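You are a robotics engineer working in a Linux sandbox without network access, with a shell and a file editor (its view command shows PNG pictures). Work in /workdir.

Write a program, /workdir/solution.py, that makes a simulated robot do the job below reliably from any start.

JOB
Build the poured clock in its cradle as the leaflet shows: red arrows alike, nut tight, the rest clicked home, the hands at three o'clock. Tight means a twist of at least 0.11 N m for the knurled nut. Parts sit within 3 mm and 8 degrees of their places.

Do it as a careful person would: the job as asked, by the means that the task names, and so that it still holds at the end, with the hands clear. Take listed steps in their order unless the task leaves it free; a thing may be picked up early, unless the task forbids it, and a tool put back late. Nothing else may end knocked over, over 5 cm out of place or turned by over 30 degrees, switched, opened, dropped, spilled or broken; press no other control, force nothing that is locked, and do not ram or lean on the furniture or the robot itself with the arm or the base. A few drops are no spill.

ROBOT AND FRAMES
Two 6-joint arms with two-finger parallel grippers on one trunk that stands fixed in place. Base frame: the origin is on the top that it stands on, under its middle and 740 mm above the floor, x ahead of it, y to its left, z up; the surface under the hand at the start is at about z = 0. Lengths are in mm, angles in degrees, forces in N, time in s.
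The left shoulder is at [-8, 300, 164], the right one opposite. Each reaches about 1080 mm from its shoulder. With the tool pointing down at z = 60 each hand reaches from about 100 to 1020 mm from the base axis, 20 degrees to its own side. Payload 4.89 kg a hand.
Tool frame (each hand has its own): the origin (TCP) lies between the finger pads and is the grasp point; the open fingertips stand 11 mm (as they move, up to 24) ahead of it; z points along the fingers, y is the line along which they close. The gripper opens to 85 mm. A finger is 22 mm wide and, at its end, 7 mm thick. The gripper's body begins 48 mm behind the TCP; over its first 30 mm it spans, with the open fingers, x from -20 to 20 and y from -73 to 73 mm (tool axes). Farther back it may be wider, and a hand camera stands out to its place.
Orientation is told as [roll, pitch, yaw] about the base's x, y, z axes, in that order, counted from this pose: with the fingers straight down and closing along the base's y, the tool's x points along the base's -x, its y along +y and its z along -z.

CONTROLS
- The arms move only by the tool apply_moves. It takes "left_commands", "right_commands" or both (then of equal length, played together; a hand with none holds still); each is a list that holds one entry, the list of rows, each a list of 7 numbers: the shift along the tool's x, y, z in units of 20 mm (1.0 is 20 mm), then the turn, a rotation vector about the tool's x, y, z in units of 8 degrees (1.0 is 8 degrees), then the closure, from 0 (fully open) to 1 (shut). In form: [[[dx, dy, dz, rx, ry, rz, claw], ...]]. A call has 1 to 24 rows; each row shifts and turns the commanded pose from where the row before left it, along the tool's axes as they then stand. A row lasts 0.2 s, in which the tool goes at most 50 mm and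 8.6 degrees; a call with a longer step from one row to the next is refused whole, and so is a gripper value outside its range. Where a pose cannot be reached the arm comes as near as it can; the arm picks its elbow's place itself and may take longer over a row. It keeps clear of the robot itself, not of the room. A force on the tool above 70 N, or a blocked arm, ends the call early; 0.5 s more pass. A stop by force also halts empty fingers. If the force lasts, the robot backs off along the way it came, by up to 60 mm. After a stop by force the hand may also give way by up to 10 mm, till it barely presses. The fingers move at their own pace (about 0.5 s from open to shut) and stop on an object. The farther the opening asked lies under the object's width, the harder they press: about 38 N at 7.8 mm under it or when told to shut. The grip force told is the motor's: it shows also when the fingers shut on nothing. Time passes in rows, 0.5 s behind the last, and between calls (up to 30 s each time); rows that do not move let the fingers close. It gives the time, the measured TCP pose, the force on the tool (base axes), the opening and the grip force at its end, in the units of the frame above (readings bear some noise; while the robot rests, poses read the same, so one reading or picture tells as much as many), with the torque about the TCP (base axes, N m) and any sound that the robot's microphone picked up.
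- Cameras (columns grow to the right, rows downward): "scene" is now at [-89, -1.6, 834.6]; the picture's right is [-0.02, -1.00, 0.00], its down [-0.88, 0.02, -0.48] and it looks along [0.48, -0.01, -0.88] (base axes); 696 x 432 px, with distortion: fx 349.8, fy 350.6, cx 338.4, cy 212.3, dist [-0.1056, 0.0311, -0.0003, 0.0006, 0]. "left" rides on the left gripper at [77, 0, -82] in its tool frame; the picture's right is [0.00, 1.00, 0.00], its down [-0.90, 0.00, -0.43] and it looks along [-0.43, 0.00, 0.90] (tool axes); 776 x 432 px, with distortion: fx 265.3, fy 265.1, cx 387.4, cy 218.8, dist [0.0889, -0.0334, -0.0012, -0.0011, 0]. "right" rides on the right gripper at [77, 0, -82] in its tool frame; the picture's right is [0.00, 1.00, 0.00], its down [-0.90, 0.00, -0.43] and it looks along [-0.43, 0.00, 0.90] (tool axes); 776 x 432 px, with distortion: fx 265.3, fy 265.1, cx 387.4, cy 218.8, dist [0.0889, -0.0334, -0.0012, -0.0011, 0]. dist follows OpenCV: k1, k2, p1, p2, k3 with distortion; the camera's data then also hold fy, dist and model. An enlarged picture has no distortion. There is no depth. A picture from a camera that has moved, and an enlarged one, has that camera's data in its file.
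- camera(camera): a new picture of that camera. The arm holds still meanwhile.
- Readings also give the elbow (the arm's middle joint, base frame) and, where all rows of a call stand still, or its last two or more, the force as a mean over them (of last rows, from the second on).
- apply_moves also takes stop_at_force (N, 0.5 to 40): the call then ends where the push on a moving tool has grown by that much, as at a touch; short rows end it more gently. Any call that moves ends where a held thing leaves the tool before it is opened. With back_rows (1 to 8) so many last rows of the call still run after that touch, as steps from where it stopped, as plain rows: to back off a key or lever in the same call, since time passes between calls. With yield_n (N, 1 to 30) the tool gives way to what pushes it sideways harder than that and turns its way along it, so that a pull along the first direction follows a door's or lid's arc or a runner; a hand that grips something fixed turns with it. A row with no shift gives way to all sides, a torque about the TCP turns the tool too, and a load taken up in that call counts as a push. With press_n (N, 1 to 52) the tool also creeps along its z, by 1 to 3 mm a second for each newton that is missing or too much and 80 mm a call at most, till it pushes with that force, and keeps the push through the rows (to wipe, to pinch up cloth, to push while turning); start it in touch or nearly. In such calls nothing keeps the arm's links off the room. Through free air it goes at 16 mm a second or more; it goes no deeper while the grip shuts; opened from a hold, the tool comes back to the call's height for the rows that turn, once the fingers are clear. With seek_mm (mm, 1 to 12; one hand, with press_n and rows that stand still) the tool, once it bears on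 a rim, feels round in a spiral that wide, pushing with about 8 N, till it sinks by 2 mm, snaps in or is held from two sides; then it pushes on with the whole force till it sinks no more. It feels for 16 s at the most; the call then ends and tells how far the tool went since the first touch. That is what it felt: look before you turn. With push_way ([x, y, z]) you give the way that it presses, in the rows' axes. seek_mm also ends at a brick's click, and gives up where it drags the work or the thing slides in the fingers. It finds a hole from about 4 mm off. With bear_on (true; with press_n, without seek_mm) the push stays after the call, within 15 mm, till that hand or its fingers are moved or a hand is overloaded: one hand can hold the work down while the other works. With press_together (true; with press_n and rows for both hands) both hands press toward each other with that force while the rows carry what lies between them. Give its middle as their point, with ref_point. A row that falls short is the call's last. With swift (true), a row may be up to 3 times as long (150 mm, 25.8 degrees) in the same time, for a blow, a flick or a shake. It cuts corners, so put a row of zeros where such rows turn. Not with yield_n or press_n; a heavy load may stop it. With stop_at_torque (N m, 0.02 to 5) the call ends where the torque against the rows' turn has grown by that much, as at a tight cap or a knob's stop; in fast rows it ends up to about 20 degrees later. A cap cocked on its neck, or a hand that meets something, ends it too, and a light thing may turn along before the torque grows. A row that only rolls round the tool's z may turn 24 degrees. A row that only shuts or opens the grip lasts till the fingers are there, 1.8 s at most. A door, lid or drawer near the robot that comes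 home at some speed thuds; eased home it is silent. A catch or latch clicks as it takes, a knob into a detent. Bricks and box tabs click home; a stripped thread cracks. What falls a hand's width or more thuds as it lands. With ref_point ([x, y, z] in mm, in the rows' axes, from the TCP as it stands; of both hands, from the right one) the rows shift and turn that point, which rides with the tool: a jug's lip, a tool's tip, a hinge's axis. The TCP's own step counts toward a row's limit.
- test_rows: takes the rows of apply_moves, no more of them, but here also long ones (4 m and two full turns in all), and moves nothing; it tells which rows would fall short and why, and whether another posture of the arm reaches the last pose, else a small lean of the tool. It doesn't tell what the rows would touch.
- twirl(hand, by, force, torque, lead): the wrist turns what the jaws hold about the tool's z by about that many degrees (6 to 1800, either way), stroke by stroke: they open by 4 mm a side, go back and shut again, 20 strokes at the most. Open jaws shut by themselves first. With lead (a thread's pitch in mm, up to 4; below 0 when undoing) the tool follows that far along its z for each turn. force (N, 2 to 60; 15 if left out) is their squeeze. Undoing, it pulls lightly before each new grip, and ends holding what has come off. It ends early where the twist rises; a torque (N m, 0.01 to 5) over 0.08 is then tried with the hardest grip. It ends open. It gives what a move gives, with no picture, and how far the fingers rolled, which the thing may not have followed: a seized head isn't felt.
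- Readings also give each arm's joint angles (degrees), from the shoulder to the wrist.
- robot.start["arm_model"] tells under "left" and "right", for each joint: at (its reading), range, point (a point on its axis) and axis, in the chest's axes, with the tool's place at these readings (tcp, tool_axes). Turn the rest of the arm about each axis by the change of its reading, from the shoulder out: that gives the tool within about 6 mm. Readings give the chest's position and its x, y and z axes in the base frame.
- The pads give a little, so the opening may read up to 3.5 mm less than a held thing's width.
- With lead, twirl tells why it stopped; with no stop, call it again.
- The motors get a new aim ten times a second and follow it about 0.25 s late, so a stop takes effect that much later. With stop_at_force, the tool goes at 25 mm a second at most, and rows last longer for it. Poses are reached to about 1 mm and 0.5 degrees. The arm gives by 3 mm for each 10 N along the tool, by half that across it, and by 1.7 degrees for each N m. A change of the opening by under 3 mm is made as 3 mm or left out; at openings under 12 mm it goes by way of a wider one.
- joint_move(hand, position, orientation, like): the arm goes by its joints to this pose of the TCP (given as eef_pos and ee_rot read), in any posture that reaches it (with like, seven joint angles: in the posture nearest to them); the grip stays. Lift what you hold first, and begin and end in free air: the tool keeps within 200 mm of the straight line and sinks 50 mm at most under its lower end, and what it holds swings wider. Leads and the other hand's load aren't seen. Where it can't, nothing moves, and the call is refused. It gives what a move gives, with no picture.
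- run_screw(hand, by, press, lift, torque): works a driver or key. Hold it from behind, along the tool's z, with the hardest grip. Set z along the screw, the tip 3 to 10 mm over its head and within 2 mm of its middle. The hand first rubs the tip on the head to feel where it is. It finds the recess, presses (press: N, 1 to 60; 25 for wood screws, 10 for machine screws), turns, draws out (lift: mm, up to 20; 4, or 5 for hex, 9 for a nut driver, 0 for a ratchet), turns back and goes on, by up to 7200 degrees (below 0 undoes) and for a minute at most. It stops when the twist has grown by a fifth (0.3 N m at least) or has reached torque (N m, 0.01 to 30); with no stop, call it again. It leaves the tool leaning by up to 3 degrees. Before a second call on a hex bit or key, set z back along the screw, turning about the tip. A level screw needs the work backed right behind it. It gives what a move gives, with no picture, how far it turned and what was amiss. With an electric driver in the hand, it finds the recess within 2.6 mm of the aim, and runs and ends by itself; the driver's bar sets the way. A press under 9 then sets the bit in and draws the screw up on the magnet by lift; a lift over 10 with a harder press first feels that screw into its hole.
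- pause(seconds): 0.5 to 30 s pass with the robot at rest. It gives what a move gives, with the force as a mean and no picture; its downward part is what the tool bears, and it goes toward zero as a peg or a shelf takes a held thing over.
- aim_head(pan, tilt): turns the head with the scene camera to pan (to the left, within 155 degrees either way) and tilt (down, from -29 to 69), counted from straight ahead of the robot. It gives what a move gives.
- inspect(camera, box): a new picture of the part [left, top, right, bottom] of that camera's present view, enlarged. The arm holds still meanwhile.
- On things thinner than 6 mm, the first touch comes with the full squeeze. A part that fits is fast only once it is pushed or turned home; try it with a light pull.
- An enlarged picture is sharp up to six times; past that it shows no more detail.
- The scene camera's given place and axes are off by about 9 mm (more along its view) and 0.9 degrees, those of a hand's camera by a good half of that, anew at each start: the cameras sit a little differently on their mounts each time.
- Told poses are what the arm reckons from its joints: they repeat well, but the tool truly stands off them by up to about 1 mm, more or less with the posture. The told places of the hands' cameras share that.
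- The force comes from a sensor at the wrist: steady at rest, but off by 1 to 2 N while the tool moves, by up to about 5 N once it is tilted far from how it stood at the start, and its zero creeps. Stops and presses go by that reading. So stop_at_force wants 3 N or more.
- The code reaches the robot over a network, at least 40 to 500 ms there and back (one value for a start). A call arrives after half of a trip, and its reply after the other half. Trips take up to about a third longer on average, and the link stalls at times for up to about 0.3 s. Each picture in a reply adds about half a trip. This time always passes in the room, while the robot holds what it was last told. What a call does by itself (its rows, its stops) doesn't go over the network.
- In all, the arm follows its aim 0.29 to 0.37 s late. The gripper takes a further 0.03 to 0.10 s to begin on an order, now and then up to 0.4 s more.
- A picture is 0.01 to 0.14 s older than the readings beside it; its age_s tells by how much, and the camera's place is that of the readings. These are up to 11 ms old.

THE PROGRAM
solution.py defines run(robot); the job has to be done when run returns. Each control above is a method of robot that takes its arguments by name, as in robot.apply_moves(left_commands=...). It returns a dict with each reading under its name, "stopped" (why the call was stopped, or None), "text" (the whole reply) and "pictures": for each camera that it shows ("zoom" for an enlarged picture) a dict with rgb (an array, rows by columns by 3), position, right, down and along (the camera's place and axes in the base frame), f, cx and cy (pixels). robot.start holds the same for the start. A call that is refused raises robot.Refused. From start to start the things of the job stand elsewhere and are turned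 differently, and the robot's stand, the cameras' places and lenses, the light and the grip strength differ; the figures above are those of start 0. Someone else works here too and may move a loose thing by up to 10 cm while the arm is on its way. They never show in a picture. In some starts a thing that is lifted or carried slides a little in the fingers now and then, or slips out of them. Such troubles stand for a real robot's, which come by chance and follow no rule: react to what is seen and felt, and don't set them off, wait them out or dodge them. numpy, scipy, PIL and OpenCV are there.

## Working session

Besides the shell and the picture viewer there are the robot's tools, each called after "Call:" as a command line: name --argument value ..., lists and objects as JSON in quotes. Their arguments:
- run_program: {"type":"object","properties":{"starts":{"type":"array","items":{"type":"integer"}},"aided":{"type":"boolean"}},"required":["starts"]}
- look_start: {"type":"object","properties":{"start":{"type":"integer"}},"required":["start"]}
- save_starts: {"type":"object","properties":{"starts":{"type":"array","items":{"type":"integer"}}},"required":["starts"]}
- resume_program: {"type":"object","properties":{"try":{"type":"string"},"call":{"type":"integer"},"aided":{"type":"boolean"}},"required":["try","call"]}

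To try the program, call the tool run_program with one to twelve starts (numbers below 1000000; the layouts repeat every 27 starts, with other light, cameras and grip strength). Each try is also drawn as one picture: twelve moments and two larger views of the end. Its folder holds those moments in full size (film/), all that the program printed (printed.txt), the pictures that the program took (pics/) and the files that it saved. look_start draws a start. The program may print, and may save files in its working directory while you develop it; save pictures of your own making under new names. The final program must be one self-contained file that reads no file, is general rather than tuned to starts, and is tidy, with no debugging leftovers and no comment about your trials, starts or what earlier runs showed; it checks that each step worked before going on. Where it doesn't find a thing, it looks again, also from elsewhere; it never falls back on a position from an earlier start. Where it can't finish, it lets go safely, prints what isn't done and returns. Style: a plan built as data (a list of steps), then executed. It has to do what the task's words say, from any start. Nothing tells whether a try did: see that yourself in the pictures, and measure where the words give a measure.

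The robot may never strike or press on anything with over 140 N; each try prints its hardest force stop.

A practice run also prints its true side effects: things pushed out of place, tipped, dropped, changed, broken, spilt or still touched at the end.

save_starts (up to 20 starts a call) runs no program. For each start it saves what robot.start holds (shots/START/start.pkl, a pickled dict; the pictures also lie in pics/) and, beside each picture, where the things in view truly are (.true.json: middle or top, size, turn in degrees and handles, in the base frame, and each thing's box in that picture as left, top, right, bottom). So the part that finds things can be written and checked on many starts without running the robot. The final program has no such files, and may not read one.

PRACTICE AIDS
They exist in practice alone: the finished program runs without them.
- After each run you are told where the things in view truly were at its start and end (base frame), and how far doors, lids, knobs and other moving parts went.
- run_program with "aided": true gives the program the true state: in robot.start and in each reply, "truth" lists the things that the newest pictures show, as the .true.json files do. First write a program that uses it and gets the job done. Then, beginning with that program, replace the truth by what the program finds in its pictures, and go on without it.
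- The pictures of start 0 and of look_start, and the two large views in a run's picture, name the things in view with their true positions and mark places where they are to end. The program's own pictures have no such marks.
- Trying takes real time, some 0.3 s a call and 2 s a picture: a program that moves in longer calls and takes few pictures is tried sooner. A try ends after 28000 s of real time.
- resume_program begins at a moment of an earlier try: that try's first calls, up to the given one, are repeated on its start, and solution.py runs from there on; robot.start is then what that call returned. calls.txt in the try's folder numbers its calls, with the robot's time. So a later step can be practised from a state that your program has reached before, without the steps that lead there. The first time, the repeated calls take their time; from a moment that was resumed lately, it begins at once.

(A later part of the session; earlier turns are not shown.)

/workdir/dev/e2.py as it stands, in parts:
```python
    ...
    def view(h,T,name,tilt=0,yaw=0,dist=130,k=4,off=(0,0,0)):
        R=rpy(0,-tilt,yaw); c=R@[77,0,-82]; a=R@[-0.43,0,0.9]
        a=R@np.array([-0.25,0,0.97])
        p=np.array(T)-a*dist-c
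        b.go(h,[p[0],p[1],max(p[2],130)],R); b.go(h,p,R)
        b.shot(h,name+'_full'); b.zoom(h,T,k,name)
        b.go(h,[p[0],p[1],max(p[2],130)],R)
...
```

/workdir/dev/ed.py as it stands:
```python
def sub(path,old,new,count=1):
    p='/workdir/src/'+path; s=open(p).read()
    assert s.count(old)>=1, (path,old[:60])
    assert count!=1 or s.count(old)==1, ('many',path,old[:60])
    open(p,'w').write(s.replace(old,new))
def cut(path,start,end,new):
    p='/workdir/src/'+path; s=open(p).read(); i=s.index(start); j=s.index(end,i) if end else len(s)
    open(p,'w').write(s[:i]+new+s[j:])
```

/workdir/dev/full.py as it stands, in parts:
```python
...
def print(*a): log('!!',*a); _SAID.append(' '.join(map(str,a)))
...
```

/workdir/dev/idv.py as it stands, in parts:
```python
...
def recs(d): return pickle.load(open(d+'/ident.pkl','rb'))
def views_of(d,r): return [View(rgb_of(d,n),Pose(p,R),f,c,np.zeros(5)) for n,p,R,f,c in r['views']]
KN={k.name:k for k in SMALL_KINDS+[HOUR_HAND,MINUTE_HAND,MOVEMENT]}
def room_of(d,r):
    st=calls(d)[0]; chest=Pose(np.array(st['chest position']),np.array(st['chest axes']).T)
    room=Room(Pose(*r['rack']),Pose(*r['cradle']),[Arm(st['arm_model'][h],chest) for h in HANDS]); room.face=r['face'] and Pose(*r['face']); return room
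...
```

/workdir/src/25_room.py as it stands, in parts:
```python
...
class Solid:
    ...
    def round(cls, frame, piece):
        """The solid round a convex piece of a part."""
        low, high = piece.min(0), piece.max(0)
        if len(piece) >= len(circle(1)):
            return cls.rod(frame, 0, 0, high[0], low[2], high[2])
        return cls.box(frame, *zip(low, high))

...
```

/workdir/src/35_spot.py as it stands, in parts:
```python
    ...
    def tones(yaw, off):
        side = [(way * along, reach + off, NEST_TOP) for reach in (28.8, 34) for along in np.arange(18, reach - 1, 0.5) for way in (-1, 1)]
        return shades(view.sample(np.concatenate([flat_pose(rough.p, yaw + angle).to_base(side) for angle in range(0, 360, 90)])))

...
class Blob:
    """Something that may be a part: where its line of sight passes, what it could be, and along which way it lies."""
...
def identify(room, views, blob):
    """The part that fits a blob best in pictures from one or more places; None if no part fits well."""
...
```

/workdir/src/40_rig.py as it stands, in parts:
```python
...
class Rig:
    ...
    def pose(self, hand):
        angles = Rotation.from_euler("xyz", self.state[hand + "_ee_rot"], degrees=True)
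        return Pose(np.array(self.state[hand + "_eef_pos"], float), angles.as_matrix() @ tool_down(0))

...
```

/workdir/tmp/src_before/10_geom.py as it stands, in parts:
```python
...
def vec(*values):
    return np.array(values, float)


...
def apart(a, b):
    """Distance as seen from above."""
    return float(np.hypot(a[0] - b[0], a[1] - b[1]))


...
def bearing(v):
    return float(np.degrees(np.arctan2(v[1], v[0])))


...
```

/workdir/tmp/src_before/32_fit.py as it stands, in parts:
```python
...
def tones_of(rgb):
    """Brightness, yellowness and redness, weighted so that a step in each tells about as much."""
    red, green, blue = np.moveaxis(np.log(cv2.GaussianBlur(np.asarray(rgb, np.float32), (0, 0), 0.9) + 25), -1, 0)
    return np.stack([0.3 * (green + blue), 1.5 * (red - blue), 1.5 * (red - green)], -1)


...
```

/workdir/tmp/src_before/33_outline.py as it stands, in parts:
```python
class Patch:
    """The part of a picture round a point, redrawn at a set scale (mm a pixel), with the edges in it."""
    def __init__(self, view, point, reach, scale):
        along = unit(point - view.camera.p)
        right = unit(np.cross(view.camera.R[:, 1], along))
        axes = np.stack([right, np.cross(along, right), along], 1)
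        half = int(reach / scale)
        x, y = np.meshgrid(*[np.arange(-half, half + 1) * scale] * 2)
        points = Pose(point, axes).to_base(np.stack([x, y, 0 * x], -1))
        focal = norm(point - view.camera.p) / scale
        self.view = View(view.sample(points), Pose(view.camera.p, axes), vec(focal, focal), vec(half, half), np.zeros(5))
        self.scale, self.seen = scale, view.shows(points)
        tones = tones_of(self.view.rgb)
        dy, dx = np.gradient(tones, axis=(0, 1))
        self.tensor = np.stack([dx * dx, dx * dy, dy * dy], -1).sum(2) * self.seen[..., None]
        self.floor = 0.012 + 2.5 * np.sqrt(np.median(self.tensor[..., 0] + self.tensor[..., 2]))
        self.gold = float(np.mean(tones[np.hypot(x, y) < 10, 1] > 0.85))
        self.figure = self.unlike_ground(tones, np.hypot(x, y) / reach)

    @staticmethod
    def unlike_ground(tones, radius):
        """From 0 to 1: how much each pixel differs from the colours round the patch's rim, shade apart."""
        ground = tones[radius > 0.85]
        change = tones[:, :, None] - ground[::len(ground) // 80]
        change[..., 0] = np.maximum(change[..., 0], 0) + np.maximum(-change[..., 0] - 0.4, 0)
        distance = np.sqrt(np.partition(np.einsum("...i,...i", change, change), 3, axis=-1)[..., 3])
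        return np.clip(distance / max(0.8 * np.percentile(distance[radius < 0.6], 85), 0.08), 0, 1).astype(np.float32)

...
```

```bash
cd /workdir; cat src/60_build.py
```

```text
# ---------------------------------------------------------------- the job

PIN_TOP, THREAD_START = 100.5, 78.0
HOME_HEIGHT = {WASHER: FACE_TOP, NUT: 72.0, HOUR_HAND: 82.0, MINUTE_HAND: 89.0, CAP: 95.5}
NUT_TORQUE = 0.16


class Builder:
    """The steps of the job. Each checks its own result, raises Trouble if that is wanting, and can be taken up again."""

    def __init__(self, robot):
        self.rig = Rig(robot)
        self.scout = Scout(self.rig)
        self.room = self.handler = None
        self.free_sockets = {LARGE: [0, 3, 6, 9], SMALL: [1, 2, 4, 5, 7, 8, 10, 11]}

    def look_round(self):
        self.scout.find_fixtures()
        self.room, self.handler = self.scout.room, Handler(self.rig, self.scout)
        self.room.drying_block = [Solid.rod(self.scout.find_face(), 0, 0, 52, -FACE_TOP, -FACE_THICKNESS)]
        self.scout.survey()

    def clear_cradle(self):
        """Moves aside the parts that the face would cover; looks longer while the kit is not all accounted for."""
        centre, empty_looks = self.room.cradle.p, 0

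        def covered_later(thing):
            return thing.kind is not MOVEMENT and apart(thing.middle, centre) < CLOCK_ZONE

        for look in range(7):
            self.scout.look_round(centre, self.scout.side + 30 * look + vec(45, 135, -135, -45))
            moved = {thing: self.handler.work_free(thing) for thing in self.scout.each(covered_later)}
            if any(moved.values()):
                continue
            if any(apart(thing.middle, centre) < PLATE_RADIUS + 5 for thing in moved):
                break
            empty_looks += 1
            if self.room.complete or empty_looks > 1:
                return
        raise Trouble("a part cannot be got out of the cradle")

    def seat_movement(self):
        cradle = self.room.cradle
        poses = [flat_pose(at_height(cradle.p, NEST_FLOOR), cradle.yaw + turned) for turned in (0, 90, 180, 270)]
        self.lay_in(Seats(MOVEMENT, poses, 18, 3), gap=24)

    def lay_face(self):
        """Lays the face a little anticlockwise, as the nut will take it along."""
        goal = flat_pose(at_height(self.room.cradle.p, FACE_TOP), self.room.cradle.yaw + 2)
        for _ in range(4):
            face = self.scout.find_face()
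            if apart(face.p, goal.p) < 3 and abs(wrap(face.yaw - goal.yaw)) < 3.5:
                return
            FaceCarry(self.rig, self.room, goal).run()
            self.room.face = goal
        raise Trouble("the face does not lie as the cradle's arrow shows")

    def thread_washer(self):
        self.lay_in(Seats.round(WASHER, [self.on_shaft(FACE_TOP)], PIN_TOP + 5 - FACE_TOP, 5), gap=13)

    def screw_nut(self):
        rig, home = self.rig, flat_pose(self.on_shaft(HOME_HEIGHT[NUT]), 0)
        self.place(Seats.round(NUT, [self.on_shaft(THREAD_START)], PIN_TOP + 5 - THREAD_START, 2.5))
        for _ in range(5):
            hand, above = self.feel_top(NUT, home, 12, lead=25)
            if not -2.3 < above < 10:
                rig.withdraw(hand, 30 * UP)
                self.give_up_seat(NUT)
            hand = self.come_down(home.p + (max(above, 0) + 3) * UP, NUT.width, 30, lead=25)
            tight = rig.twirl(hand, float(np.clip(360 * (above + 1), 360, 1100)), NUT_TORQUE, lead=1.0)
            rig.withdraw(hand, 30 * UP)
            if tight and abs(above) < 2:
                return self.note(NUT, home)
        raise Trouble("the nut does not get tight")

    def measure_face(self):
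        if apart(self.scout.find_face().p, self.room.cradle.p) > 3:
            raise Trouble("the face has shifted in the cradle")

    def square_face(self):
        """Turns the face back by its six o'clock marker if it has crept round on the shaft."""
        rig, cradle = self.rig, self.room.cradle
        for limit in (3.5, 3.5, 4.5, 6):
            face = self.scout.find_face_by_markers()
            if abs(wrap(face.yaw - cradle.yaw)) < limit:
                return
            marker, goal = (flat_pose(face.p, yaw).to_base(SOCKETS[6]) for yaw in (face.yaw, cradle.yaw))
            hand = self.come_down(marker + 2.5 * UP, 24, 24, lead=15, yaws=[cradle.yaw])
            rig.touch(hand, rig.aim[hand].shifted(goal - marker + 3 * unit(goal - marker)), force=10, step=1.5)
            rig.move(hand, rig.aim[hand].shifted(-2 * unit(goal - marker)))
            rig.withdraw(hand, 30 * UP)
        raise Trouble("the face does not turn back to where the arrows are alike")

    def set_marker(self, kind):
        sockets = {i: self.room.face.to_base(SOCKETS[i]) for i in self.free_sockets[kind]}
        home = self.click_in(Seats.round(kind, sockets.values(), PEG + 6, 4), gap=0)
        self.free_sockets[kind].remove(min(sockets, key=lambda i: apart(sockets[i], home.p)))

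    def set_hand(self, kind, hour):
        home = flat_pose(self.on_shaft(HOME_HEIGHT[kind]), self.room.face.yaw - 30 * hour)
        if self.room.still_loose([kind]):
            self.click_in(Seats(kind, [home], PIN_TOP + 5 - home.p[2], 4), gap=8)
        hand, _ = self.scout.stand_over(home.p, self.scout.OVER_CLOCK, self.scout.side)
        askew = self.scout.find_blade(hand, kind, home)
        if askew is None or abs(askew) > 7:
            raise Trouble(f"the {kind.name} does not point at {hour}")

    def set_cap(self):
        self.click_in(Seats.round(CAP, [self.on_shaft(HOME_HEIGHT[CAP])], 10, 2.6), gap=0)

    def stand_back(self):
        for hand in HANDS:
            self.rig.park(hand)

    def on_shaft(self, height):
        return at_height(self.room.face.p, height)

    def note(self, kind, home):
        self.room.fitted.append(Thing(kind, home))
        self.handler.entered = None
        return home

    def give_up_seat(self, kind):
        """Has a part that is not where it was put looked for again."""
        self.scout.leads.append(self.handler.entered.p)
        self.handler.entered = None
        raise Trouble(f"the {kind.name} is not in its seat")

    def place(self, seats, force=0):
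        """Fetches a part, lowers it into a seat and lets go, unless an earlier try may have left it there; tells where."""
        if self.handler.entered is None:
            hand = self.handler.fetch(seats)
            self.handler.insert(hand, seats)
            if force and not self.rig.clicked:
                self.rig.press(hand, force)
                self.rig.press(hand, 3, rows=5)
            self.handler.let_go(hand)
        return self.handler.entered

    def lay_in(self, seats, gap):
        """Places a part and feels with fingertips that stand a gap apart whether it lies right down."""
        home = self.place(seats)
        hand, above = self.feel_top(seats.kind, home, gap, lead=25)
        self.rig.withdraw(hand, 50 * UP)
        return self.note(seats.kind, home) if -1.6 < above < 2.5 else self.give_up_seat(seats.kind)

    def click_in(self, seats, gap):
        """Places a part and, until it clicks, presses on it ever harder with fingertips that stand a gap apart."""
        rig, kind, home = self.rig, seats.kind, self.place(seats, force=14)
        if not rig.clicked:
            hand, above = self.feel_top(kind, home, gap, lead=12)
            for force in (20, 32, 44, 52) if -2.5 < above < 4 else ():
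                if not rig.clicked:
                    rig.press(hand, force, rows=10)
            rig.withdraw(hand, 45 * UP)
        if not rig.clicked:
            hand, above = self.feel_top(kind, home, gap, lead=12)
            rig.withdraw(hand, 20 * UP)
            if not -2.5 < above < 4:
                self.give_up_seat(kind)
            if above > 0.8:
                raise Trouble(f"the {kind.name} has not clicked home")
        return self.note(kind, home)

    def come_down(self, point, width, gap, lead, yaws=(0, 45, -45, 90, -90)):
        """Lowers a hand's fingertips, a gap apart, to where they would be at a point when shut to a width; tells the hand."""
        rig = self.rig
        for hand, yaw in product(sorted(HANDS, key=lambda h: apart(rig.aim[h].p, point)), yaws):
            pose = Pose(point + tip_ahead(width) * UP, tool_down(yaw))
            if rig.arms[hand].can_take(pose):
                rig.park(OTHER[hand])
                if rig.aim[hand].p[2] < pose.p[2] + lead:
                    rig.withdraw(hand, (pose.p[2] + lead - rig.aim[hand].p[2]) * UP)
                if path := rig.route(hand, pose.shifted(lead * UP), [pose]):
                    rig.grip(hand, gap)
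                    rig.follow(hand, path, rest=2)
                    rig.settle(hand, pose.shifted(lead * UP))
                    rig.touch(hand, pose)
                    return hand
        raise Trouble(f"no hand reaches {point.round()}")

    def feel_top(self, kind, home, gap, lead):
        """Brings fingertips down on a part; tells the hand, and how far above its home the part stands."""
        hand = self.come_down(home.p + (kind.height - 3) * UP, gap, gap, lead + 3)
        return hand, self.rig.pose(hand).p[2] - tip_ahead(gap) - home.p[2] - kind.height

    def recover(self):
        """Gets the hands empty and out of the way, and has things looked at from another side next time."""
        self.scout.side = wrap(self.scout.side + 70)
        with suppress(Trouble):
            if self.handler:
                self.handler.empty_hands()
            self.stand_back()


@dataclass
class Step:
    words: str
    action: callable
    arguments: tuple = ()


PLAN = [
    Step("find the cradle, the rack, the face and the loose parts", Builder.look_round),
    Step("move aside what the face would cover", Builder.clear_cradle),
    Step("lay the movement in the nest", Builder.seat_movement),
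    Step("lay the face on it, red arrows alike", Builder.lay_face),
    Step("put the washer on the shaft", Builder.thread_washer),
    Step("screw the nut tight", Builder.screw_nut),
    Step("check that the face has kept its place", Builder.measure_face),
    *[Step(f"click large marker {n + 1} of 4 home", Builder.set_marker, (LARGE,)) for n in range(4)],
    Step("check that the red arrows are still alike", Builder.square_face),
    *[Step(f"click small marker {n + 1} of 8 home", Builder.set_marker, (SMALL,)) for n in range(8)],
    Step("check the red arrows once more", Builder.square_face),
    Step("click the hour hand on, pointing at three", Builder.set_hand, (HOUR_HAND, 3)),
    Step("click the minute hand on, pointing at twelve", Builder.set_hand, (MINUTE_HAND, 12)),
    Step("click the cap on", Builder.set_cap),
    Step("take the hands clear", Builder.stand_back),
]
ATTEMPTS = 8


def carry_out(builder, step):
    """Tries a step until it has worked; tells whether it has."""
    for _ in range(ATTEMPTS):
        try:
            step.action(builder, *step.arguments)
            return True
        except (Trouble, builder.rig.robot.Refused) as trouble:
            print(f"{step.words}: {trouble}")
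            builder.recover()
    return False


def run(robot):
    builder = Builder(robot)
    for number, step in enumerate(PLAN):
        if not carry_out(builder, step):
            print("Not done:", "; ".join(step.words for step in PLAN[number:]))
            return
    print("The clock is built.")
```

```bash
cd /workdir; cat dev/idv.py; cat dev/st.sh dev/lg.sh; cat dev/mk.sh; ls dev; ls runs/033_start91 | head -30; cat dev/data.py
```

```text
# idv.py DIR x y : pictures of identify calls near a point, with the best outline
from data import *
def recs(d): return pickle.load(open(d+'/ident.pkl','rb'))
def views_of(d,r): return [View(rgb_of(d,n),Pose(p,R),f,c,np.zeros(5)) for n,p,R,f,c in r['views']]
KN={k.name:k for k in SMALL_KINDS+[HOUR_HAND,MINUTE_HAND,MOVEMENT]}
def room_of(d,r):
    st=calls(d)[0]; chest=Pose(np.array(st['chest position']),np.array(st['chest axes']).T)
    room=Room(Pose(*r['rack']),Pose(*r['cradle']),[Arm(st['arm_model'][h],chest) for h in HANDS]); room.face=r['face'] and Pose(*r['face']); return room
if __name__=='__main__':
    d='/workdir/runs/'+sys.argv[1]; p=vec(*map(float,sys.argv[2:5])); ims=[];lab=[]
    for r in recs(d):
        if apart(r['point'],p)<12:
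            for v in views_of(d,r):
                ims.append(Patch(v,p,30,0.25).view.rgb); lab.append(f"{len(r['views'])} {r['out'] and round(r['out'][3],2)}")
    montage(ims[:15],5,labels=lab)
#!/bin/bash
# st.sh DIR [from-step] [to-step] : the main events
awk -v a=${2:-0} -v b=${3:-99} '/^STEP/{on=($2>=a&&$2<=b)} on' $1/log.txt | grep -E '^(STEP|>> (grasp|hand|search|put)|<< (feel|bring|set_a|nudge|exam|find_f|find_b|still_there F)|!!|Traceback)' | sed -e 's/small marker/sm/g; s/large marker/lg/g; s/<< examine/ex/; s/^!! [^:]*:/!!/' | awk '{k=$0; gsub(/[0-9.]+s$/,"",k); if(k!=p) print; p=k}' | cut -c1-${W:-120}
#!/bin/bash
# lg.sh DIR [width] : the log without noise
grep -v -e SNAP -e inspe -e test_ -e '^left_' -e '^right_' -e '^chest' -e '^head' -e '^truth' -e '^stopped in' -e '^None' -e '^ID' $1/log.txt | sed -e "s/the force on the tool changed by as much as was asked; the commanded pose now lies on the row's line, as far along as the tool got/TOUCH/" -e "s/stop_at_force/saf/; s/'press_n'/pn/; s/, 'push_way': \[[^]]*\]//; s/ apply t=[0-9.]* / /; s/stopped in row/row/; s/ (\(left\|right\) hand)//; s/the \(left\|right\) tool went since the first touch/went/" | sed -e "s/stops so far: [0-9]*, the hardest at [0-9]* N|\?//" | cut -c1-${2:-300}
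#!/bin/bash
# mk.sh ["python dict args for CFG"] [extra files] : dev build of the whole program
cd /workdir; echo "CFG=dict($1)" > tmp/cfg.py; shift
cat src/*.py dev/x1.py dev/proxy_head.py dev/spy.py dev/full.py "$@" tmp/cfg.py dev/proxy_tail.py > solution.py; python3 -m py_compile solution.py
build.sh
data.py
e1.py
e10.py
e11.py
e12.py
e13.py
e14.py
e15.py
e16.py
e2.py
e3.py
e4.py
e5.py
e6.py
e7.py
e8.py
e9.py
ed.py
feas.py
fit_test.py
full.py
id_test.py
idv.py
layouts.py
lg.sh
lib0.py
map.py
mk.sh
mont.py
off.py
p29.py
plan_test.py
plate_test.py
proxy.py
proxy_head.py
proxy_tail.py
py
self_test.py
snaps.py
spy.py
st.sh
vis0.py
x0.py
x1.py
calls.pkl
calls.txt
cp_0.pkl
cp_1046.pkl
cp_143.pkl
cp_306.pkl
cp_338.pkl
cp_376.pkl
cp_406.pkl
cp_485.pkl
cp_488.pkl
cp_530.pkl
cp_558.pkl
cp_595.pkl
cp_647.pkl
cp_650.pkl
cp_697.pkl
cp_763.pkl
cp_809.pkl
cp_859.pkl
cp_906.pkl
cp_985.pkl
film
film.png
ident.pkl
log.txt
pics
printed.txt
solution.py
import pickle,glob,os,sys
exec(''.join(open(f).read() for f in sorted(glob.glob('/workdir/src/*.py'))))
@lru_cache(None)
def calls(d):
    f=open(d+'/calls.pkl','rb'); start=pickle.load(f); C=[]
    while True:
        try: C.append(pickle.load(f))
        except Exception: return start,C
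@lru_cache(None)
def picmap(d):
    ns=[c[0] for c in calls(d)[1] if isinstance(c[3],dict) and c[3]['pictures']]
    fs=sorted([f for f in glob.glob(d+'/pics/*.png') if '/000_' not in f],key=lambda f:int(os.path.basename(f).split('_')[0]))
    return dict(zip(ns,fs[-len(ns):] if len(fs)>len(ns) else fs))
def rgb_of(d,n): return cv2.imread(picmap(d)[n])[:,:,::-1].copy()
def dataset(d):
    D,T=pickle.load(open(d+'/data.pkl','rb'))
    for r in D: r['dir']=d
    return D,T
def view_of(r): return View(rgb_of(r['dir'],r['n']),Pose(*r['camera']),r['focal'],r['centre'],np.zeros(5))
def montage(ims,cols,size=None,out='/workdir/tmp/a.png',labels=None):
    size=size or ims[0].shape[1::-1]; L=[]
    for i,im in enumerate(ims):
        im=np.clip(im,0,255).astype(np.uint8)
        if im.ndim==2: im=np.dstack([im]*3)
        im=cv2.resize(im,size,interpolation=cv2.INTER_AREA)[:,:,::-1].copy()
        if labels: cv2.putText(im,str(labels[i]),(3,12),0,0.42,(0,0,0),3); cv2.putText(im,str(labels[i]),(3,12),0,0.42,(255,255,255),1)
        L.append(im)
    while len(L)%cols: L.append(np.zeros_like(L[0]))
    cv2.imwrite(out,np.vstack([np.hstack(L[i:i+cols]) for i in range(0,len(L),cols)]))
SETS=['/workdir/runs/'+s for s in '011_start0 011_start1 011_start5 011_start9 011_start11 011_start16 011_start20 011_start22 010_start6 010_start12 010_start17 009_start2'.split()]
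def calib(d):
    f=d+'/calib.pkl'
    if not os.path.exists(f):
        D,T=dataset(d)
        v=view_of([r for r in D if r['tag']=='scene2'][0])
        rack,_=rack_in(v,flat_pose(vec(300,-100,14),0),(220,380),1.4)
        S=[]
        for r in D:
            if r['tag']=='rack':
                v=view_of(r); s=rack_sighting(v,rack)
                if s: S.append((r['cam'],v,*s))
        m,rack=adjust_mounts(S,rack)
        pickle.dump(({h:(m[h].p,m[h].R) for h in m},rack.p,rack.yaw,len(S)),open(f,'wb'))
    m,p,yaw,n=pickle.load(open(f,'rb'))
    return {h:Pose(*m[h]) for h in m},flat_pose(p,yaw)
def cview(r): return view_of(r).mounted(calib(r['dir'])[0][r['cam']])
def tool_of(r):
    C=[c for c in calls(r['dir'])[1] if c[0]<=r['n'] and isinstance(c[3],dict) and 'time_s' in c[3]][-1][3]; h=r['cam']
    return Pose(np.array(C[h+'_eef_pos'],float),Rotation.from_euler('xyz',C[h+'_ee_rot'],degrees=True).as_matrix()@tool_down(0))
def draw(im,uv,col=(255,0,255),closed=True,th=1):
    cv2.polylines(im,[np.round(np.asarray(uv)*16).astype(np.int32).reshape(-1,1,2)],closed,col,th,cv2.LINE_AA,4)
np.set_printoptions(suppress=True,linewidth=200,precision=2)
def snapv(d,pat):
    f=sorted(glob.glob(f'{d}/snap_*{pat}.pkl'))[0]; rgb,p,R,fo,ce,H=pickle.load(open(f,'rb'))
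    return View(rgb,Pose(p,R),fo,ce,np.zeros(5)),{h:(Pose(*H[h][:2]),H[h][2]) for h in H}
def side_plan(v,c,half,step,gain=1.3,grid=5):
    n=unit(at_height(v.camera.p-c,0)); fr=Pose(c,np.stack([-UP,np.cross(n,-UP),n],1))
    pl=Plan(v,fr,half,step); im=np.clip(pl.rgb*gain,0,255).astype(np.uint8)
    for z in range(-50,150,1):
        r=int(round(pl.pixel(at_height(c,z))[0]))
        cv2.line(im,(0,r),(14 if z%grid==0 else 6,r),(255,0,255),1)
        if z%grid==0: cv2.putText(im,str(z),(16,r+4),0,0.4,(255,0,255),1)
    return pl,im
def view_at(d,n,corr=None):
    c=[c for c in calls(d)[1] if c[0]==n][0]; p=dict(c[3]['pictures']['zoom']); p['rgb']=rgb_of(d,n); v=View.of(p)
    return v.mounted(corr[c[2]['camera']]) if corr else v
def mounts_of(d,upto=46):
    C=[c for c in calls(d)[1] if c[1]=='inspect' and c[0]<=upto]
    rack,_=rack_in(view_at(d,C[0][0]),flat_pose(vec(300,-100,14),0),(220,380),1.4); rack=Pose(at_height(rack.p,14),rack.R); S=[]
    for c in C[1:11]:
        v=view_at(d,c[0]); s=rack_sighting(v,rack)
        if s: S.append((c[2]['camera'],v,*s))
    return adjust_mounts(S,rack)
```

```bash
cd /workdir; cat dev/off.py; cat dev/proxy.py | head -80
```

```text
# offline planner harness
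from data import *
import time
KN={k.name:k for k in SMALL_KINDS+POINTERS+[MOVEMENT]}
class _O:
    def __setstate__(s,d): s.__dict__.update(d)
def load_cp(path):
    G=globals()
    class U(pickle.Unpickler):
        def persistent_load(s,k): return None if k=='robot' else KN[k]
        def find_class(s,m,n): return G.get(n,_O) if m=='sol' else super().find_class(m,n)
    return U(open(path,'rb')).load()
def last_cp(d): return max(glob.glob(d+'/cp_*.pkl'),key=lambda f:int(f.split('_')[-1][:-4]))
def rebuilt(d,path=None):
    b=load_cp(path or last_cp(d))[0]
    class R: start=calls(d)[0]
    rig=Rig(R); room=Room(b.room.rack,b.room.cradle,rig.arms.values()); room.face=b.room.face; room.things=b.room.things
    rig.aim={h:rig.lay_by[h][-1] for h in HANDS}
    return rig,room,Planner(rig,room),b
import pickle as _pk, time as _time, traceback as _tb
_L=open('log.txt','w')
def log(*a): print(*a,file=_L,flush=True)
def _r(x): return '['+' '.join(f'{v:.1f}' for v in x)+']'
class Proxy:
    def __init__(s,robot):
        s._r=robot; s.Refused=robot.Refused; s.start=robot.start; s.n=0; s._f=open('calls.pkl','wb'); s.truth=robot.start.get('truth'); s.t0=_time.time()
        s.known={(t['name'],tuple(t['centre'])):t for t in s.truth or []}
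        _pk.dump(robot.start,s._f)
    def __getattr__(s,name):
        def f(**kw):
            s.n+=1
            try: o=getattr(s._r,name)(**kw)
            except s.Refused as e:
                log(s.n,name,'REFUSED',e); _pk.dump((s.n,name,kw,('refused',str(e))),s._f); s._f.flush(); raise
            lite=dict(o); lite['pictures']={k:{a:b for a,b in p.items() if a!='rgb'} for k,p in o.get('pictures',{}).items()}
            _pk.dump((s.n,name,kw,lite),s._f); s._f.flush()
            if o.get('truth'): s.truth=o['truth']; s.known.update({(t['name'],tuple(t['centre'])):t for t in s.truth})
            hands=[h for h in ('left','right') if h+'_commands' in kw or kw.get('hand')==h] or (['left','right'] if name=='pause' else [])
            opt={k:v for k,v in kw.items() if not k.endswith('_commands') and k!='box'}
            t=f"{s.n} {name[:5]} t={o.get('time_s','')} {opt or ''}"
            if 'time_s' in o:
                for h in hands:
                    t+=f" {h[0].upper()}{len(kw[h+'_commands'][0]) if h+'_commands' in kw else ''} p{_r(o[h+'_eef_pos'])} r{_r(o[h+'_ee_rot'])} F{_r(o.get(h+'_mean force',o[h+'_force']))} g{o[h+'_finger_gap']}/{o[h+'_finger_force']:.0f}"
            known=('time_s','left_','right_','chest ','head pan','right joints allow','left joints allow','truth')
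            extra=[l for l in o['text'].split('\n') if not l.startswith(known)] if name not in('inspect','camera') else []
            log(t,'|'.join(extra)[:400])
            return o
        return f
_run=run
def run(robot):
    p=Proxy(robot)
    try: _run(p)
    except Exception: log(_tb.format_exc()); print(_tb.format_exc()[-900:])
    print('real',round(_time.time()-p.t0),'s')
```

```bash
cd /workdir; dev/py idv.py 033_start91 438 10 16; cat dev/spy.py dev/full.py dev/proxy_head.py | cut -c1-220
```

```text
# ---- records what identify is given, for offline work
_identify=identify; _look=Rig.look; _ID=[]; _RB=[None]
def _spy_look(self,*a,**k):
    v=_look(self,*a,**k); v.n=self.robot.n; _RB[0]=self.robot; return v
Rig.look=_spy_look
def identify(room,views,blob):
    t0=_time.time(); t=_identify(room,views,blob)
    _ID.append(dict(views=[(v.n,v.camera.p,v.camera.R,v.focal,v.centre) for v in views],point=blob.point,kinds=[k.name for k in blob.kinds],yaws=blob.yaws,
        rack=(room.rack.p,room.rack.R),cradle=(room.cradle.p,room.cradle.R),face=room.face and (room.face.p,room.face.R),truth=_RB[0].truth,
        out=t and (t.kind.name,t.pose.p,t.pose.R,t.fit)))
    _pk.dump(_ID,open('ident.pkl','wb'))
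    log('ID',len(views),t and f'{t.kind.name} {t.fit:.2f} {_r(t.middle)} tilt{t.tilt:.0f}' or _r(blob.point),f'{_time.time()-t0:.1f}s')
    return t
# ---- dev wrapper: checkpoints before each step, resuming, notes in the log
import sys as _sys, types as _types, io as _io
_mod=_types.ModuleType('sol'); _sys.modules['sol']=_mod
for _n,_c in list(globals().items()):
    if isinstance(_c,type) and _c.__module__==Pose.__module__ or isinstance(_c,type) and _c.__module__=='sol': _c.__module__='sol'; setattr(_mod,_n,_c)
    elif isinstance(_c,type) and _n in ('Arm Kind Solid Thing Room View Plan Patch Blob Sweep Rig Scout Hold Grip Planner Seats Handler Builder').split(): _c.__module__='sol'; setattr(_mod,_n,_c)
def _ids(): return {k.name:k for k in SMALL_KINDS+[HOUR_HAND,MINUTE_HAND,MOVEMENT]}
def save_state(b,i):
    r=b.rig.robot
    class P(_pk.Pickler):
        def persistent_id(s,o): return 'robot' if o is r else o.name if isinstance(o,Kind) else None
    with open(f'cp_{r.n}.pkl','wb') as f: P(f).dump((b,i,r.n))
def load_state(robot,path):
    class U(_pk.Unpickler):
        def persistent_load(s,k): return robot if k=='robot' else _ids()[k]
    b,i,robot.n=U(open(path,'rb')).load(); return b,i
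def _wrap(cls,name,show=lambda *a,**k:'',out=None):
    f=getattr(cls,name)
    def g(self,*a,**k):
        t0=_time.time(); log('>>',name,show(*a,**k)); r=f(self,*a,**k)
        if out: log('<<',name,out(r),f'{_time.time()-t0:.0f}s')
        return r
    setattr(cls,name,g)
def _t(t,*a,**k): return t and f'{t.kind.name} {_r(t.middle)} t{t.tilt:.0f} b{bearing(t.pose.R[:,2]) if t.tilt>9 else t.pose.yaw:.0f} fit{t.fit:.2f}'
_wrap(Scout,'examine',_t,_t); _wrap(Scout,'search',lambda k:k.name); _wrap(Scout,'still_there',out=str); _wrap(Scout,'find_face',out=lambda f:f'{_r(f.p)} {f.yaw:.1f}')
_wrap(Handler,'grasp',lambda h,t,g:f'{h} {_t(t)} w{g.hold.width:.1f} gap{g.gap:.0f} skew{g.hold.cost:.1f} lean{lean_of(-g.pose.R[:,2]):.0f} held{_r(g.held.p)} at{_r(g.pose.p)}')
for _n in ('set_aside','work_free','nudge'): _wrap(Handler,_n,_t,str)
for _n in ('hand_over','put_down'): _wrap(Handler,_n,str)
_wrap(Handler,'bring_over',out=lambda p:_r(p[0].p)); _wrap(Scout,'find_blade',out=str); _wrap(Scout,'find_face_by_markers',out=lambda f:f'{_r(f.p)} {f.yaw:.1f}'); _wrap(Scout,'find_leaflet',out=str); _wrap(Builder,'feel_
_wrap(Scout,'find_socket',lambda h,p:_r(p),_r)
_print=print
def print(*a): log('!!',*a); _SAID.append(' '.join(map(str,a)))
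_SAID=[]
def run(robot):
    global print
    cfg=dict(resume=None,stop=99,patch=None); cfg.update(globals().get('CFG',{}))
    b,i=load_state(robot,cfg['resume']) if cfg['resume'] else (Builder(robot),0)
    if cfg['patch']: cfg['patch'](b)
    try:
        for i in range(i,min(len(PLAN),cfg['stop'])):
            robot.cap=_time.time()+cfg.get('cap',900); save_state(b,i); log('STEP',i,robot.n,PLAN[i].words,f'real{_time.time()-robot.t0:.0f} cpu{_time.process_time():.0f}')
            if not carry_out(b,PLAN[i]): _SAID.append(f'GAVE UP at {i}'); break
        else: save_state(b,i+1); _SAID.append('DONE')
        robot.cap=1e18
        if b.room and i>3:
            c=at_height(b.room.cradle.p,75); h,_=b.scout.stand_over(c,[vec(45,0,150)]); snap(b.rig,'end',h,c,1.4); b.stand_back()
    finally:
        print=_print; print(' | '.join(s.split(': ')[-1][:45] for s in _SAID)[-200:])
import pickle as _pk, time as _time, traceback as _tb
_L=open('log.txt','w')
def log(*a): _L.write(' '.join(map(str,a))+'\n'); _L.flush()
def _r(x): return '['+' '.join(f'{v:.1f}' for v in x)+']'
class Proxy:
    def __init__(s,robot):
        s._r=robot; s.Refused=robot.Refused; s.start=robot.start; s.n=0; s.cap=1e18; s._f=open('calls.pkl','wb'); s.truth=robot.start.get('truth'); s.t0=_time.time()
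        s.known={(t['name'],tuple(t['centre'])):t for t in s.truth or []}
        _pk.dump(robot.start,s._f)
    def __getattr__(s,name):
        def f(**kw):
            if _time.time()>s.cap: raise TimeoutError('step cap')
            s.n+=1
            try: o=getattr(s._r,name)(**kw)
            except s.Refused as e:
                log(s.n,name,'REFUSED',e); _pk.dump((s.n,name,kw,('refused',str(e))),s._f); s._f.flush(); raise
            lite=dict(o); lite['pictures']={k:{a:b for a,b in p.items() if a!='rgb'} for k,p in o.get('pictures',{}).items()}
            _pk.dump((s.n,name,kw,lite),s._f); s._f.flush()
            if o.get('truth'): s.truth=o['truth']; s.known.update({(t['name'],tuple(t['centre'])):t for t in s.truth})
            hands=[h for h in ('left','right') if h+'_commands' in kw or kw.get('hand')==h] or (['left','right'] if name=='pause' else [])
            opt={k:v for k,v in kw.items() if not k.endswith('_commands') and k!='box'}
            t=f"{s.n} {name[:5]} t={o.get('time_s','')} {opt or ''}"
            if 'time_s' in o:
                for h in hands:
                    t+=f" {h[0].upper()}{len(kw[h+'_commands'][0]) if h+'_commands' in kw else ''} p{_r(o[h+'_eef_pos'])} r{_r(o[h+'_ee_rot'])} F{_r(o.get(h+'_mean force',o[h+'_force']))} g{o[h+'_finger_gap']}/{o[h+'_fin
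            known=('time_s','left_','right_','chest ','head pan','right joints allow','left joints allow','truth')
            extra=[l for l in o['text'].split('\n') if not l.startswith(known)] if name not in('inspect','camera') else []
            log(t,'|'.join(extra)[:400])
            return o
        return f
```

View /workdir/tmp/a.png

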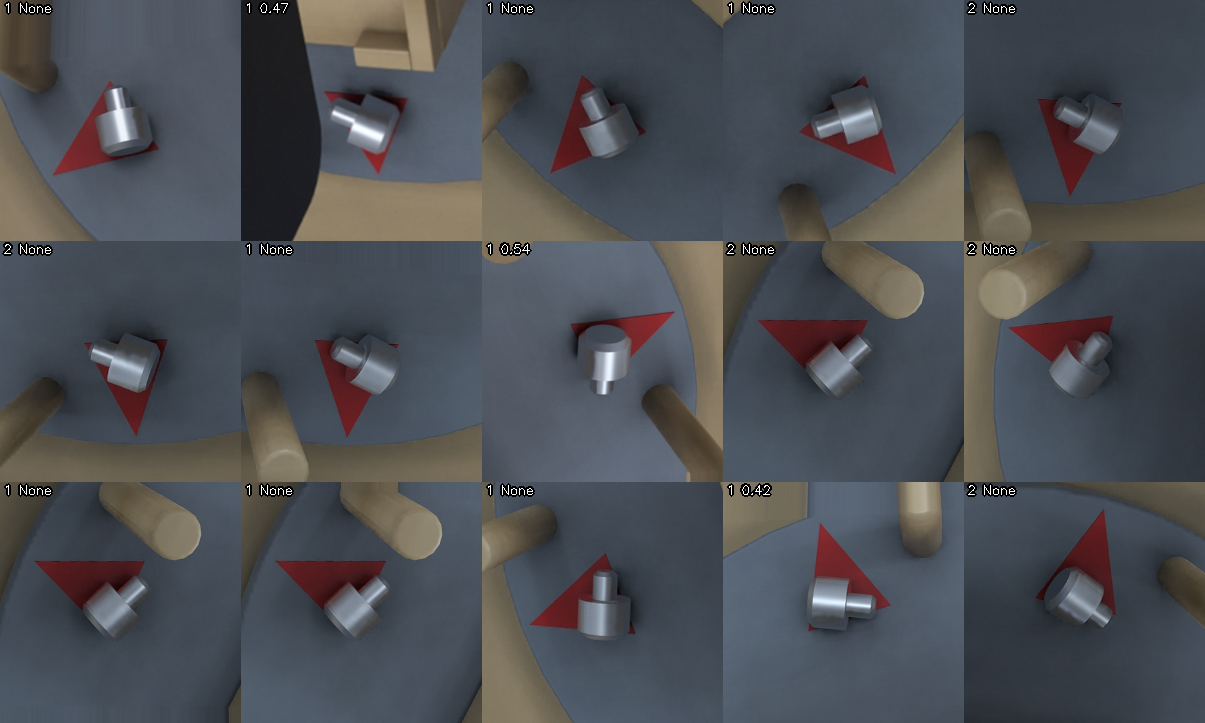

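```bash
cd /workdir; cat dev/id_test.py | head -60; cat > tmp/x.py <<'E'
from ed import *
sub('33_outline.py','''        self.gold = float(np.mean(tones[np.hypot(x, y) < 10, 1] > 0.85))
        self.figure = self.unlike_ground(tones, np.hypot(x, y) / reach)
''','''        radius = np.hypot(x, y) / reach
        arrow = cv2.dilate(np.uint8(tones[..., 2] > 0.7), np.ones((3, 3))) > 0
        tones[arrow] = np.median(tones[radius > 0.85], 0)
        self.gold = float(np.mean(tones[radius * reach < 10, 1] > 0.85))
        self.figure = self.unlike_ground(tones, radius)
''')
E
dev/py ../tmp/x.py
cat > tmp/y.py <<'E'
from idv import *
d='/workdir/runs/033_start91'
for r in recs(d):
    if apart(r['point'],vec(438,10,0))<16:
        t=identify(room_of(d,r),views_of(d,r),Blob(r['point'],[KN[k] for k in r['kinds']],r['yaws']))
        print(len(r['views']),r['out'] and round(r['out'][3],2),t and (t.kind.name,round(t.fit,2),t.middle,round(t.tilt),round(bearing(t.pose.R[:,2]))))
E
dev/py ../tmp/y.py
```

```text
# id_test.py DIRS... [-r] [-v N]: checks recorded (or, with -r, recomputed) identifications against the truth
exec(open('/workdir/dev/data.py').read())
import time,collections
from multiprocessing import Pool
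K={'small hour marker':SMALL,'large hour marker':LARGE,'knurled nut':NUT,'dial washer':WASHER,'centre cap':CAP,'corner cap':STRANGER,'short hour hand':HOUR_HAND,'long minute hand':MINUTE_HAND,'clock movement':MOVEMENT}
BY={k.name:k for k in K.values()}
args=[a for a in sys.argv[1:] if not a.startswith('-')]; redo='-r' in sys.argv; only=[int(a[2:]) for a in sys.argv if a.startswith('-v')]
pat=([a[2:] for a in sys.argv if a.startswith('-k')] or [''])[0]
class A:
    def __init__(s,b): s.base=b
def load(d,r):
    room=Room(Pose(*r['rack']),Pose(*r['cradle']),[A(vec(60,420,0)),A(vec(60,-420,0))]); room.face=r['face'] and Pose(*r['face'])
    V=[View(rgb_of(d,n),Pose(p,R),f,c,np.zeros(5)) for n,p,R,f,c in r['views']]
    ks=[BY[k] for k in r['kinds']]
    return room,V,Blob(r['point'],SMALL_KINDS if len(ks)==len(SMALL_KINDS) else ks,r['yaws'])
@lru_cache(None)
def alltruth(d): return list({(t['name'],tuple(t['centre'])):t for c in calls(d)[1] if isinstance(c[3],dict) for t in c[3].get('truth') or []}.values())
def one(job):
    d,i,r=job; T=[t for t in alltruth(d) if t['name'] in K]
    cam=View(None,Pose(*r['views'][0][1:3]),None,None,None)
    def off(t): return apart(cam.on_level(r['point'],t['centre'][2] if 'movem' not in t['name'] else 12),t['centre'])
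    t=min(T,key=off,default=None)
    if t and off(t)>(12 if K[t['name']] in SMALL_KINDS else 30): t=None
    if t and K[t['name']].name not in r['kinds']: t=None
    if pat and not re.search(pat,t['name'] if t else 'none'): return None
    room,V,blob=load(d,r); t0=time.time()
    th=identify(room,V,blob) if redo else r['out'] and Thing(BY[r['out'][0]],Pose(*r['out'][1:3]),r['out'][3])
    dt=time.time()-t0; im=None; err=None
    if t and th and th.kind is K[t['name']] and (abs(th.tilt-t['tilt'])<13 or th.kind in(NUT,WASHER) and abs(180-th.tilt-t['tilt'])<13) and norm(th.middle-t['centre'])<(7 if len(V)==1 else 4):
        e=th.middle-t['centre']; dy=0
        if t['tilt']==90: e=e@turn(UP,bearing(th.pose.R[:,2])); dy=wrap(bearing(th.pose.R[:,2])-t['yaw'],90)
        elif th.kind.symmetry: dy=wrap(th.pose.yaw-t['yaw'],90)
        err=(*e,th.tilt-t['tilt'],dy); cls='ok'
        if len(V)>1 and (norm(e[:2])>1.8 or abs(dy)>10): cls='off'
    elif t: cls='wrong'
    else: cls='rejected' if not th else 'other' if th.kind in(CAP,STRANGER,HOUR_HAND,MINUTE_HAND) and th.fit>0.6 else 'false'
    if cls not in('ok','rejected','other'):
        c=th.middle if th else r['point']; P=Patch(V[0],c,th.kind.reach+10 if th else 25,(th.kind.reach+10 if th else 25)/75); im=P.view.rgb.copy()
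        if th:
            for u in P.view.project(th.pose.to_base(outline(th.kind,th.pose,P.view,4)[0])): cv2.circle(im,(int(u[0]+.5),int(u[1]+.5)),0,(255,0,255),-1)
    lab=f"{d.split('start')[-1]}.{i} {cls[0]}{len(V)} "+(f"{th.kind.name[:3]}{th.tilt:.0f} {th.fit:.2f}" if th else '')+(f" {t['name'][:2]}{t['tilt']}" if t else '')
    return len(V),t['name'][:9] if t else 'none',cls,th.fit if th else 0,err,im,lab,dt
if __name__=='__main__':
    jobs=[(d,i,r) for d in args for i,r in enumerate(pickle.load(open(d+'/ident.pkl','rb'))) if not only or len(r['views']) in only]
    with Pool(2) as p: R=[r for r in p.map(one,jobs,4) if r]
    for key in sorted({r[:2] for r in R}):
        S=[r for r in R if r[:2]==key]; E=np.array([r[4] for r in S if r[4]]); F=[r[3] for r in S if r[4] or key[1]=='none']
        print(*key,*[f'{k}{v}' for k,v in collections.Counter(r[2] for r in S).items()],'fit',np.percentile(F,(0,10,50,90,100)) if F else '',*(('m',E.mean(0).round(1),'sd',E.std(0).round(1)) if len(E) else ()),f'{np.mean([r[7] for r in S]):.1f}s' if redo else '')
    B=[r for r in R if r[5] is not None]; B.sort(key=lambda r:(-r[0],r[2])); B=B[::len(B)//40+1]
    if B: montage([r[5] for r in B],10,(156,156),labels=[r[6] for r in B])
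1 None ('small marker', 0.69, array([437.85,  10.12,  15.51]), 90, 68)
1 None ('small marker', 0.7, array([437.9 ,  10.14,  15.51]), 89, 68)
1 0.47 ('small marker', 0.5, array([438.24,  10.45,  15.52]), 91, 61)
1 None None
1 None None
1 None None
1 None ('small marker', 0.69, array([437.94,  10.21,  15.5 ]), 90, 70)
1 None None
1 None ('small marker', 0.56, array([438.12,  10.5 ,  15.  ]), 69, 70)
2 None ('small marker', 0.61, array([437.85,  10.33,  15.37]), 90, 67)
1 None ('small marker', 0.61, array([437.91,  10.35,  15.48]), 90, 67)
1 0.54 ('small marker', 0.69, array([438.31,   9.13,  15.51]), 90, 68)
2 None ('small marker', 0.64, array([437.7 ,  10.16,  15.5 ]), 90, 66)
1 None ('small marker', 0.72, array([437.44,  10.52,  15.46]), 90, 67)
1 None ('small marker', 0.72, array([437.48,  10.48,  15.45]), 90, 67)
1 None None
1 None ('small marker', 0.64, array([437.89,  10.51,  15.49]), 90, 68)
1 0.42 ('small marker', 0.68, array([437.81,  10.41,  15.48]), 90, 69)
1 None None
2 None ('small marker', 0.73, array([437.79,  10.43,  15.55]), 90, 67)
1 0.48 ('small marker', 0.73, array([437.76,  10.34,  15.48]), 90, 67)
1 None ('small marker', 0.72, array([437.82,  10.37,  15.47]), 90, 67)
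1 0.43 ('small marker', 0.73, array([437.96,  10.41,  15.52]), 90, 68)
```

```bash
cd /workdir; cat > tmp/y.py <<'E'
from idv import *
for d in sorted(glob.glob('/workdir/runs/03[23]_start*')):
    if not os.path.exists(d+'/ident.pkl'): continue
    M=[];A=[]
    for r in recs(d):
        if r['out'] and KN[r['out'][0]].colour=='gold' and len(r['views'])==2:
            for v in views_of(d,r):
                t=tones_of(Patch(v,r['out'][1],14,0.28).view.rgb); M.append(np.percentile(t[...,2],99.5))
    print(d[-9:],len(M),np.percentile(M,(50,90,100)))
E
dev/py ../tmp/y.py; W=110 dev/st.sh runs/033_start73 12 99 | tail -70
```

```text
STEP 12 639 click sm 1 of 8 home real1862 cpu292
ex sm [412.1 -214.1 10.4] t90 b76 fit0.63 19s
>> grasp right sm [412.1 -214.1 10.4] t90 b76 fit0.63 w6.0 gap15 skew0.0 lean0 held[13.0 0.0 19.0] at[408.6 -2
>> hand_over right
<< bring_over [349.1 -10.0 69.2] 16s
STEP 13 681 click sm 2 of 8 home real1954 cpu294
ex sm [464.6 -76.5 6.2] t90 b-86 fit0.59 19s
ex sm [86.6 -250.2 6.4] t90 b105 fit0.55 12s
ex sm [177.2 -196.4 6.9] t72 b23 fit0.45 8s
ex sm [157.7 -64.4 6.3] t90 b61 fit0.54 8s
>> grasp right sm [157.7 -64.4 6.3] t90 b61 fit0.54 w6.0 gap15 skew0.0 lean0 held[13.0 0.0 19.0] at[150.9 -76.
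>> hand_over right
<< bring_over [378.7 17.2 69.2] 14s
STEP 14 746 click sm 3 of 8 home real2082 cpu306
ex None 17s
ex sm [411.1 -44.9 6.2] t90 b-106 fit0.52 17s
ex sm [252.5 220.9 6.5] t90 b91 fit0.54 17s
>> grasp left sm [252.5 220.9 6.5] t90 b91 fit0.54 w6.0 gap15 skew0.0 lean0 held[13.0 0.0 19.0] at[252.8 206.6
>> hand_over left
<< bring_over [351.7 128.4 69.2] 13s
<< feel_top 0.5 4s
STEP 15 816 click sm 4 of 8 home real2229 cpu325
ex sm [464.5 -76.7 6.1] t90 b-86 fit0.62 8s
ex sm [86.7 -250.2 6.3] t90 b105 fit0.55 14s
ex sm [411.3 -45.3 6.3] t90 b-106 fit0.58 22s
ex sm [176.5 -195.0 6.9] t74 b36 fit0.46 10s
>> grasp right sm [464.5 -76.7 6.1] t90 b-86 fit0.62 w16.5 gap26 skew1.0 lean0 held[-0.0 1.2 19.4] at[464.5 -7
>> put_down right
<< set_aside True 34s
ex sm [167.5 -39.4 6.1] t90 b-92 fit0.54 18s
>> grasp right sm [167.5 -39.4 6.1] t90 b-92 fit0.54 w6.0 gap15 skew0.0 lean0 held[13.0 -0.0 19.0] at[168.1 -2
>> hand_over right
<< bring_over [268.7 -9.0 69.2] 16s
<< feel_top 0.0 4s
STEP 16 918 click sm 5 of 8 home real2450 cpu354
ex sm [411.2 -44.6 6.2] t90 b-106 fit0.50 13s
ex sm [86.5 -250.3 6.3] t90 b106 fit0.56 19s
ex sm [176.5 -195.8 6.3] t90 b32 fit0.52 15s
>> grasp left sm [176.5 -195.8 6.3] t90 b32 fit0.52 w6.0 gap15 skew0.0 lean0 held[13.0 -0.0 19.0] at[164.5 -20
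>> hand_over left
<< bring_over [379.6 98.5 69.2] 19s
STEP 17 981 click sm 6 of 8 home real2578 cpu365
ex sm [86.7 -250.2 6.3] t90 b106 fit0.56 8s
ex sm [411.2 -45.2 6.2] t90 b-105 fit0.59 19s
ex None 15s
>> grasp left sm [86.7 -250.2 6.3] t90 b106 fit0.56 w14.7 gap24 skew2.2 lean0 held[-8.9 -1.0 19.1] at[83.4 -24
>> put_down left
<< set_aside True 30s
ex None 41s
ex sm [411.1 -45.1 6.2] t90 b-104 fit0.57 18s
ex sm [168.3 -37.5 6.2] t90 b-179 fit0.46 17s
>> grasp right sm [168.3 -37.5 6.2] t90 b-179 fit0.46 w6.0 gap15 skew0.0 lean0 held[13.0 0.0 19.0] at[182.5 -3
>> hand_over right
<< bring_over [240.5 19.7 69.2] 17s
<< feel_top -0.1 6s
STEP 18 1106 click sm 7 of 8 home real2810 cpu402
ex sm [411.0 -45.1 6.3] t90 b-105 fit0.51 16s
ex None 33s
>> grasp right sm [411.0 -45.1 6.3] t90 b-105 fit0.51 w16.5 gap26 skew1.0 lean0 held[0.0 1.2 19.5] at[411.0 -4
>> put_down right
<< set_aside True 34s
ex sm [427.0 180.3 6.3] t90 b-92 fit0.52 21s
>> grasp left sm [427.0 180.3 6.3] t90 b-92 fit0.52 w6.0 gap15 skew0.0 lean0 held[13.0 0.0 19.0] at[427.4 194.
>> hand_over left
<< bring_over [270.2 128.4 69.2] 17s
STEP 19 1187 click sm 8 of 8 home real2976 cpu421
>> search sm
ex None 10s
>> search sm
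Traceback (most recent call last):Traceback (most recent call last):
  File "/workdir/dev/../tmp/y.py", line 9, in <module>
    print(d[-9:],len(M),np.percentile(M,(50,90,100)))
                        ~~~~~~~~~~~~~^^^^^^^^^^^^^^^
IndexError: index -1 is out of bounds for axis 0 with size 0
```

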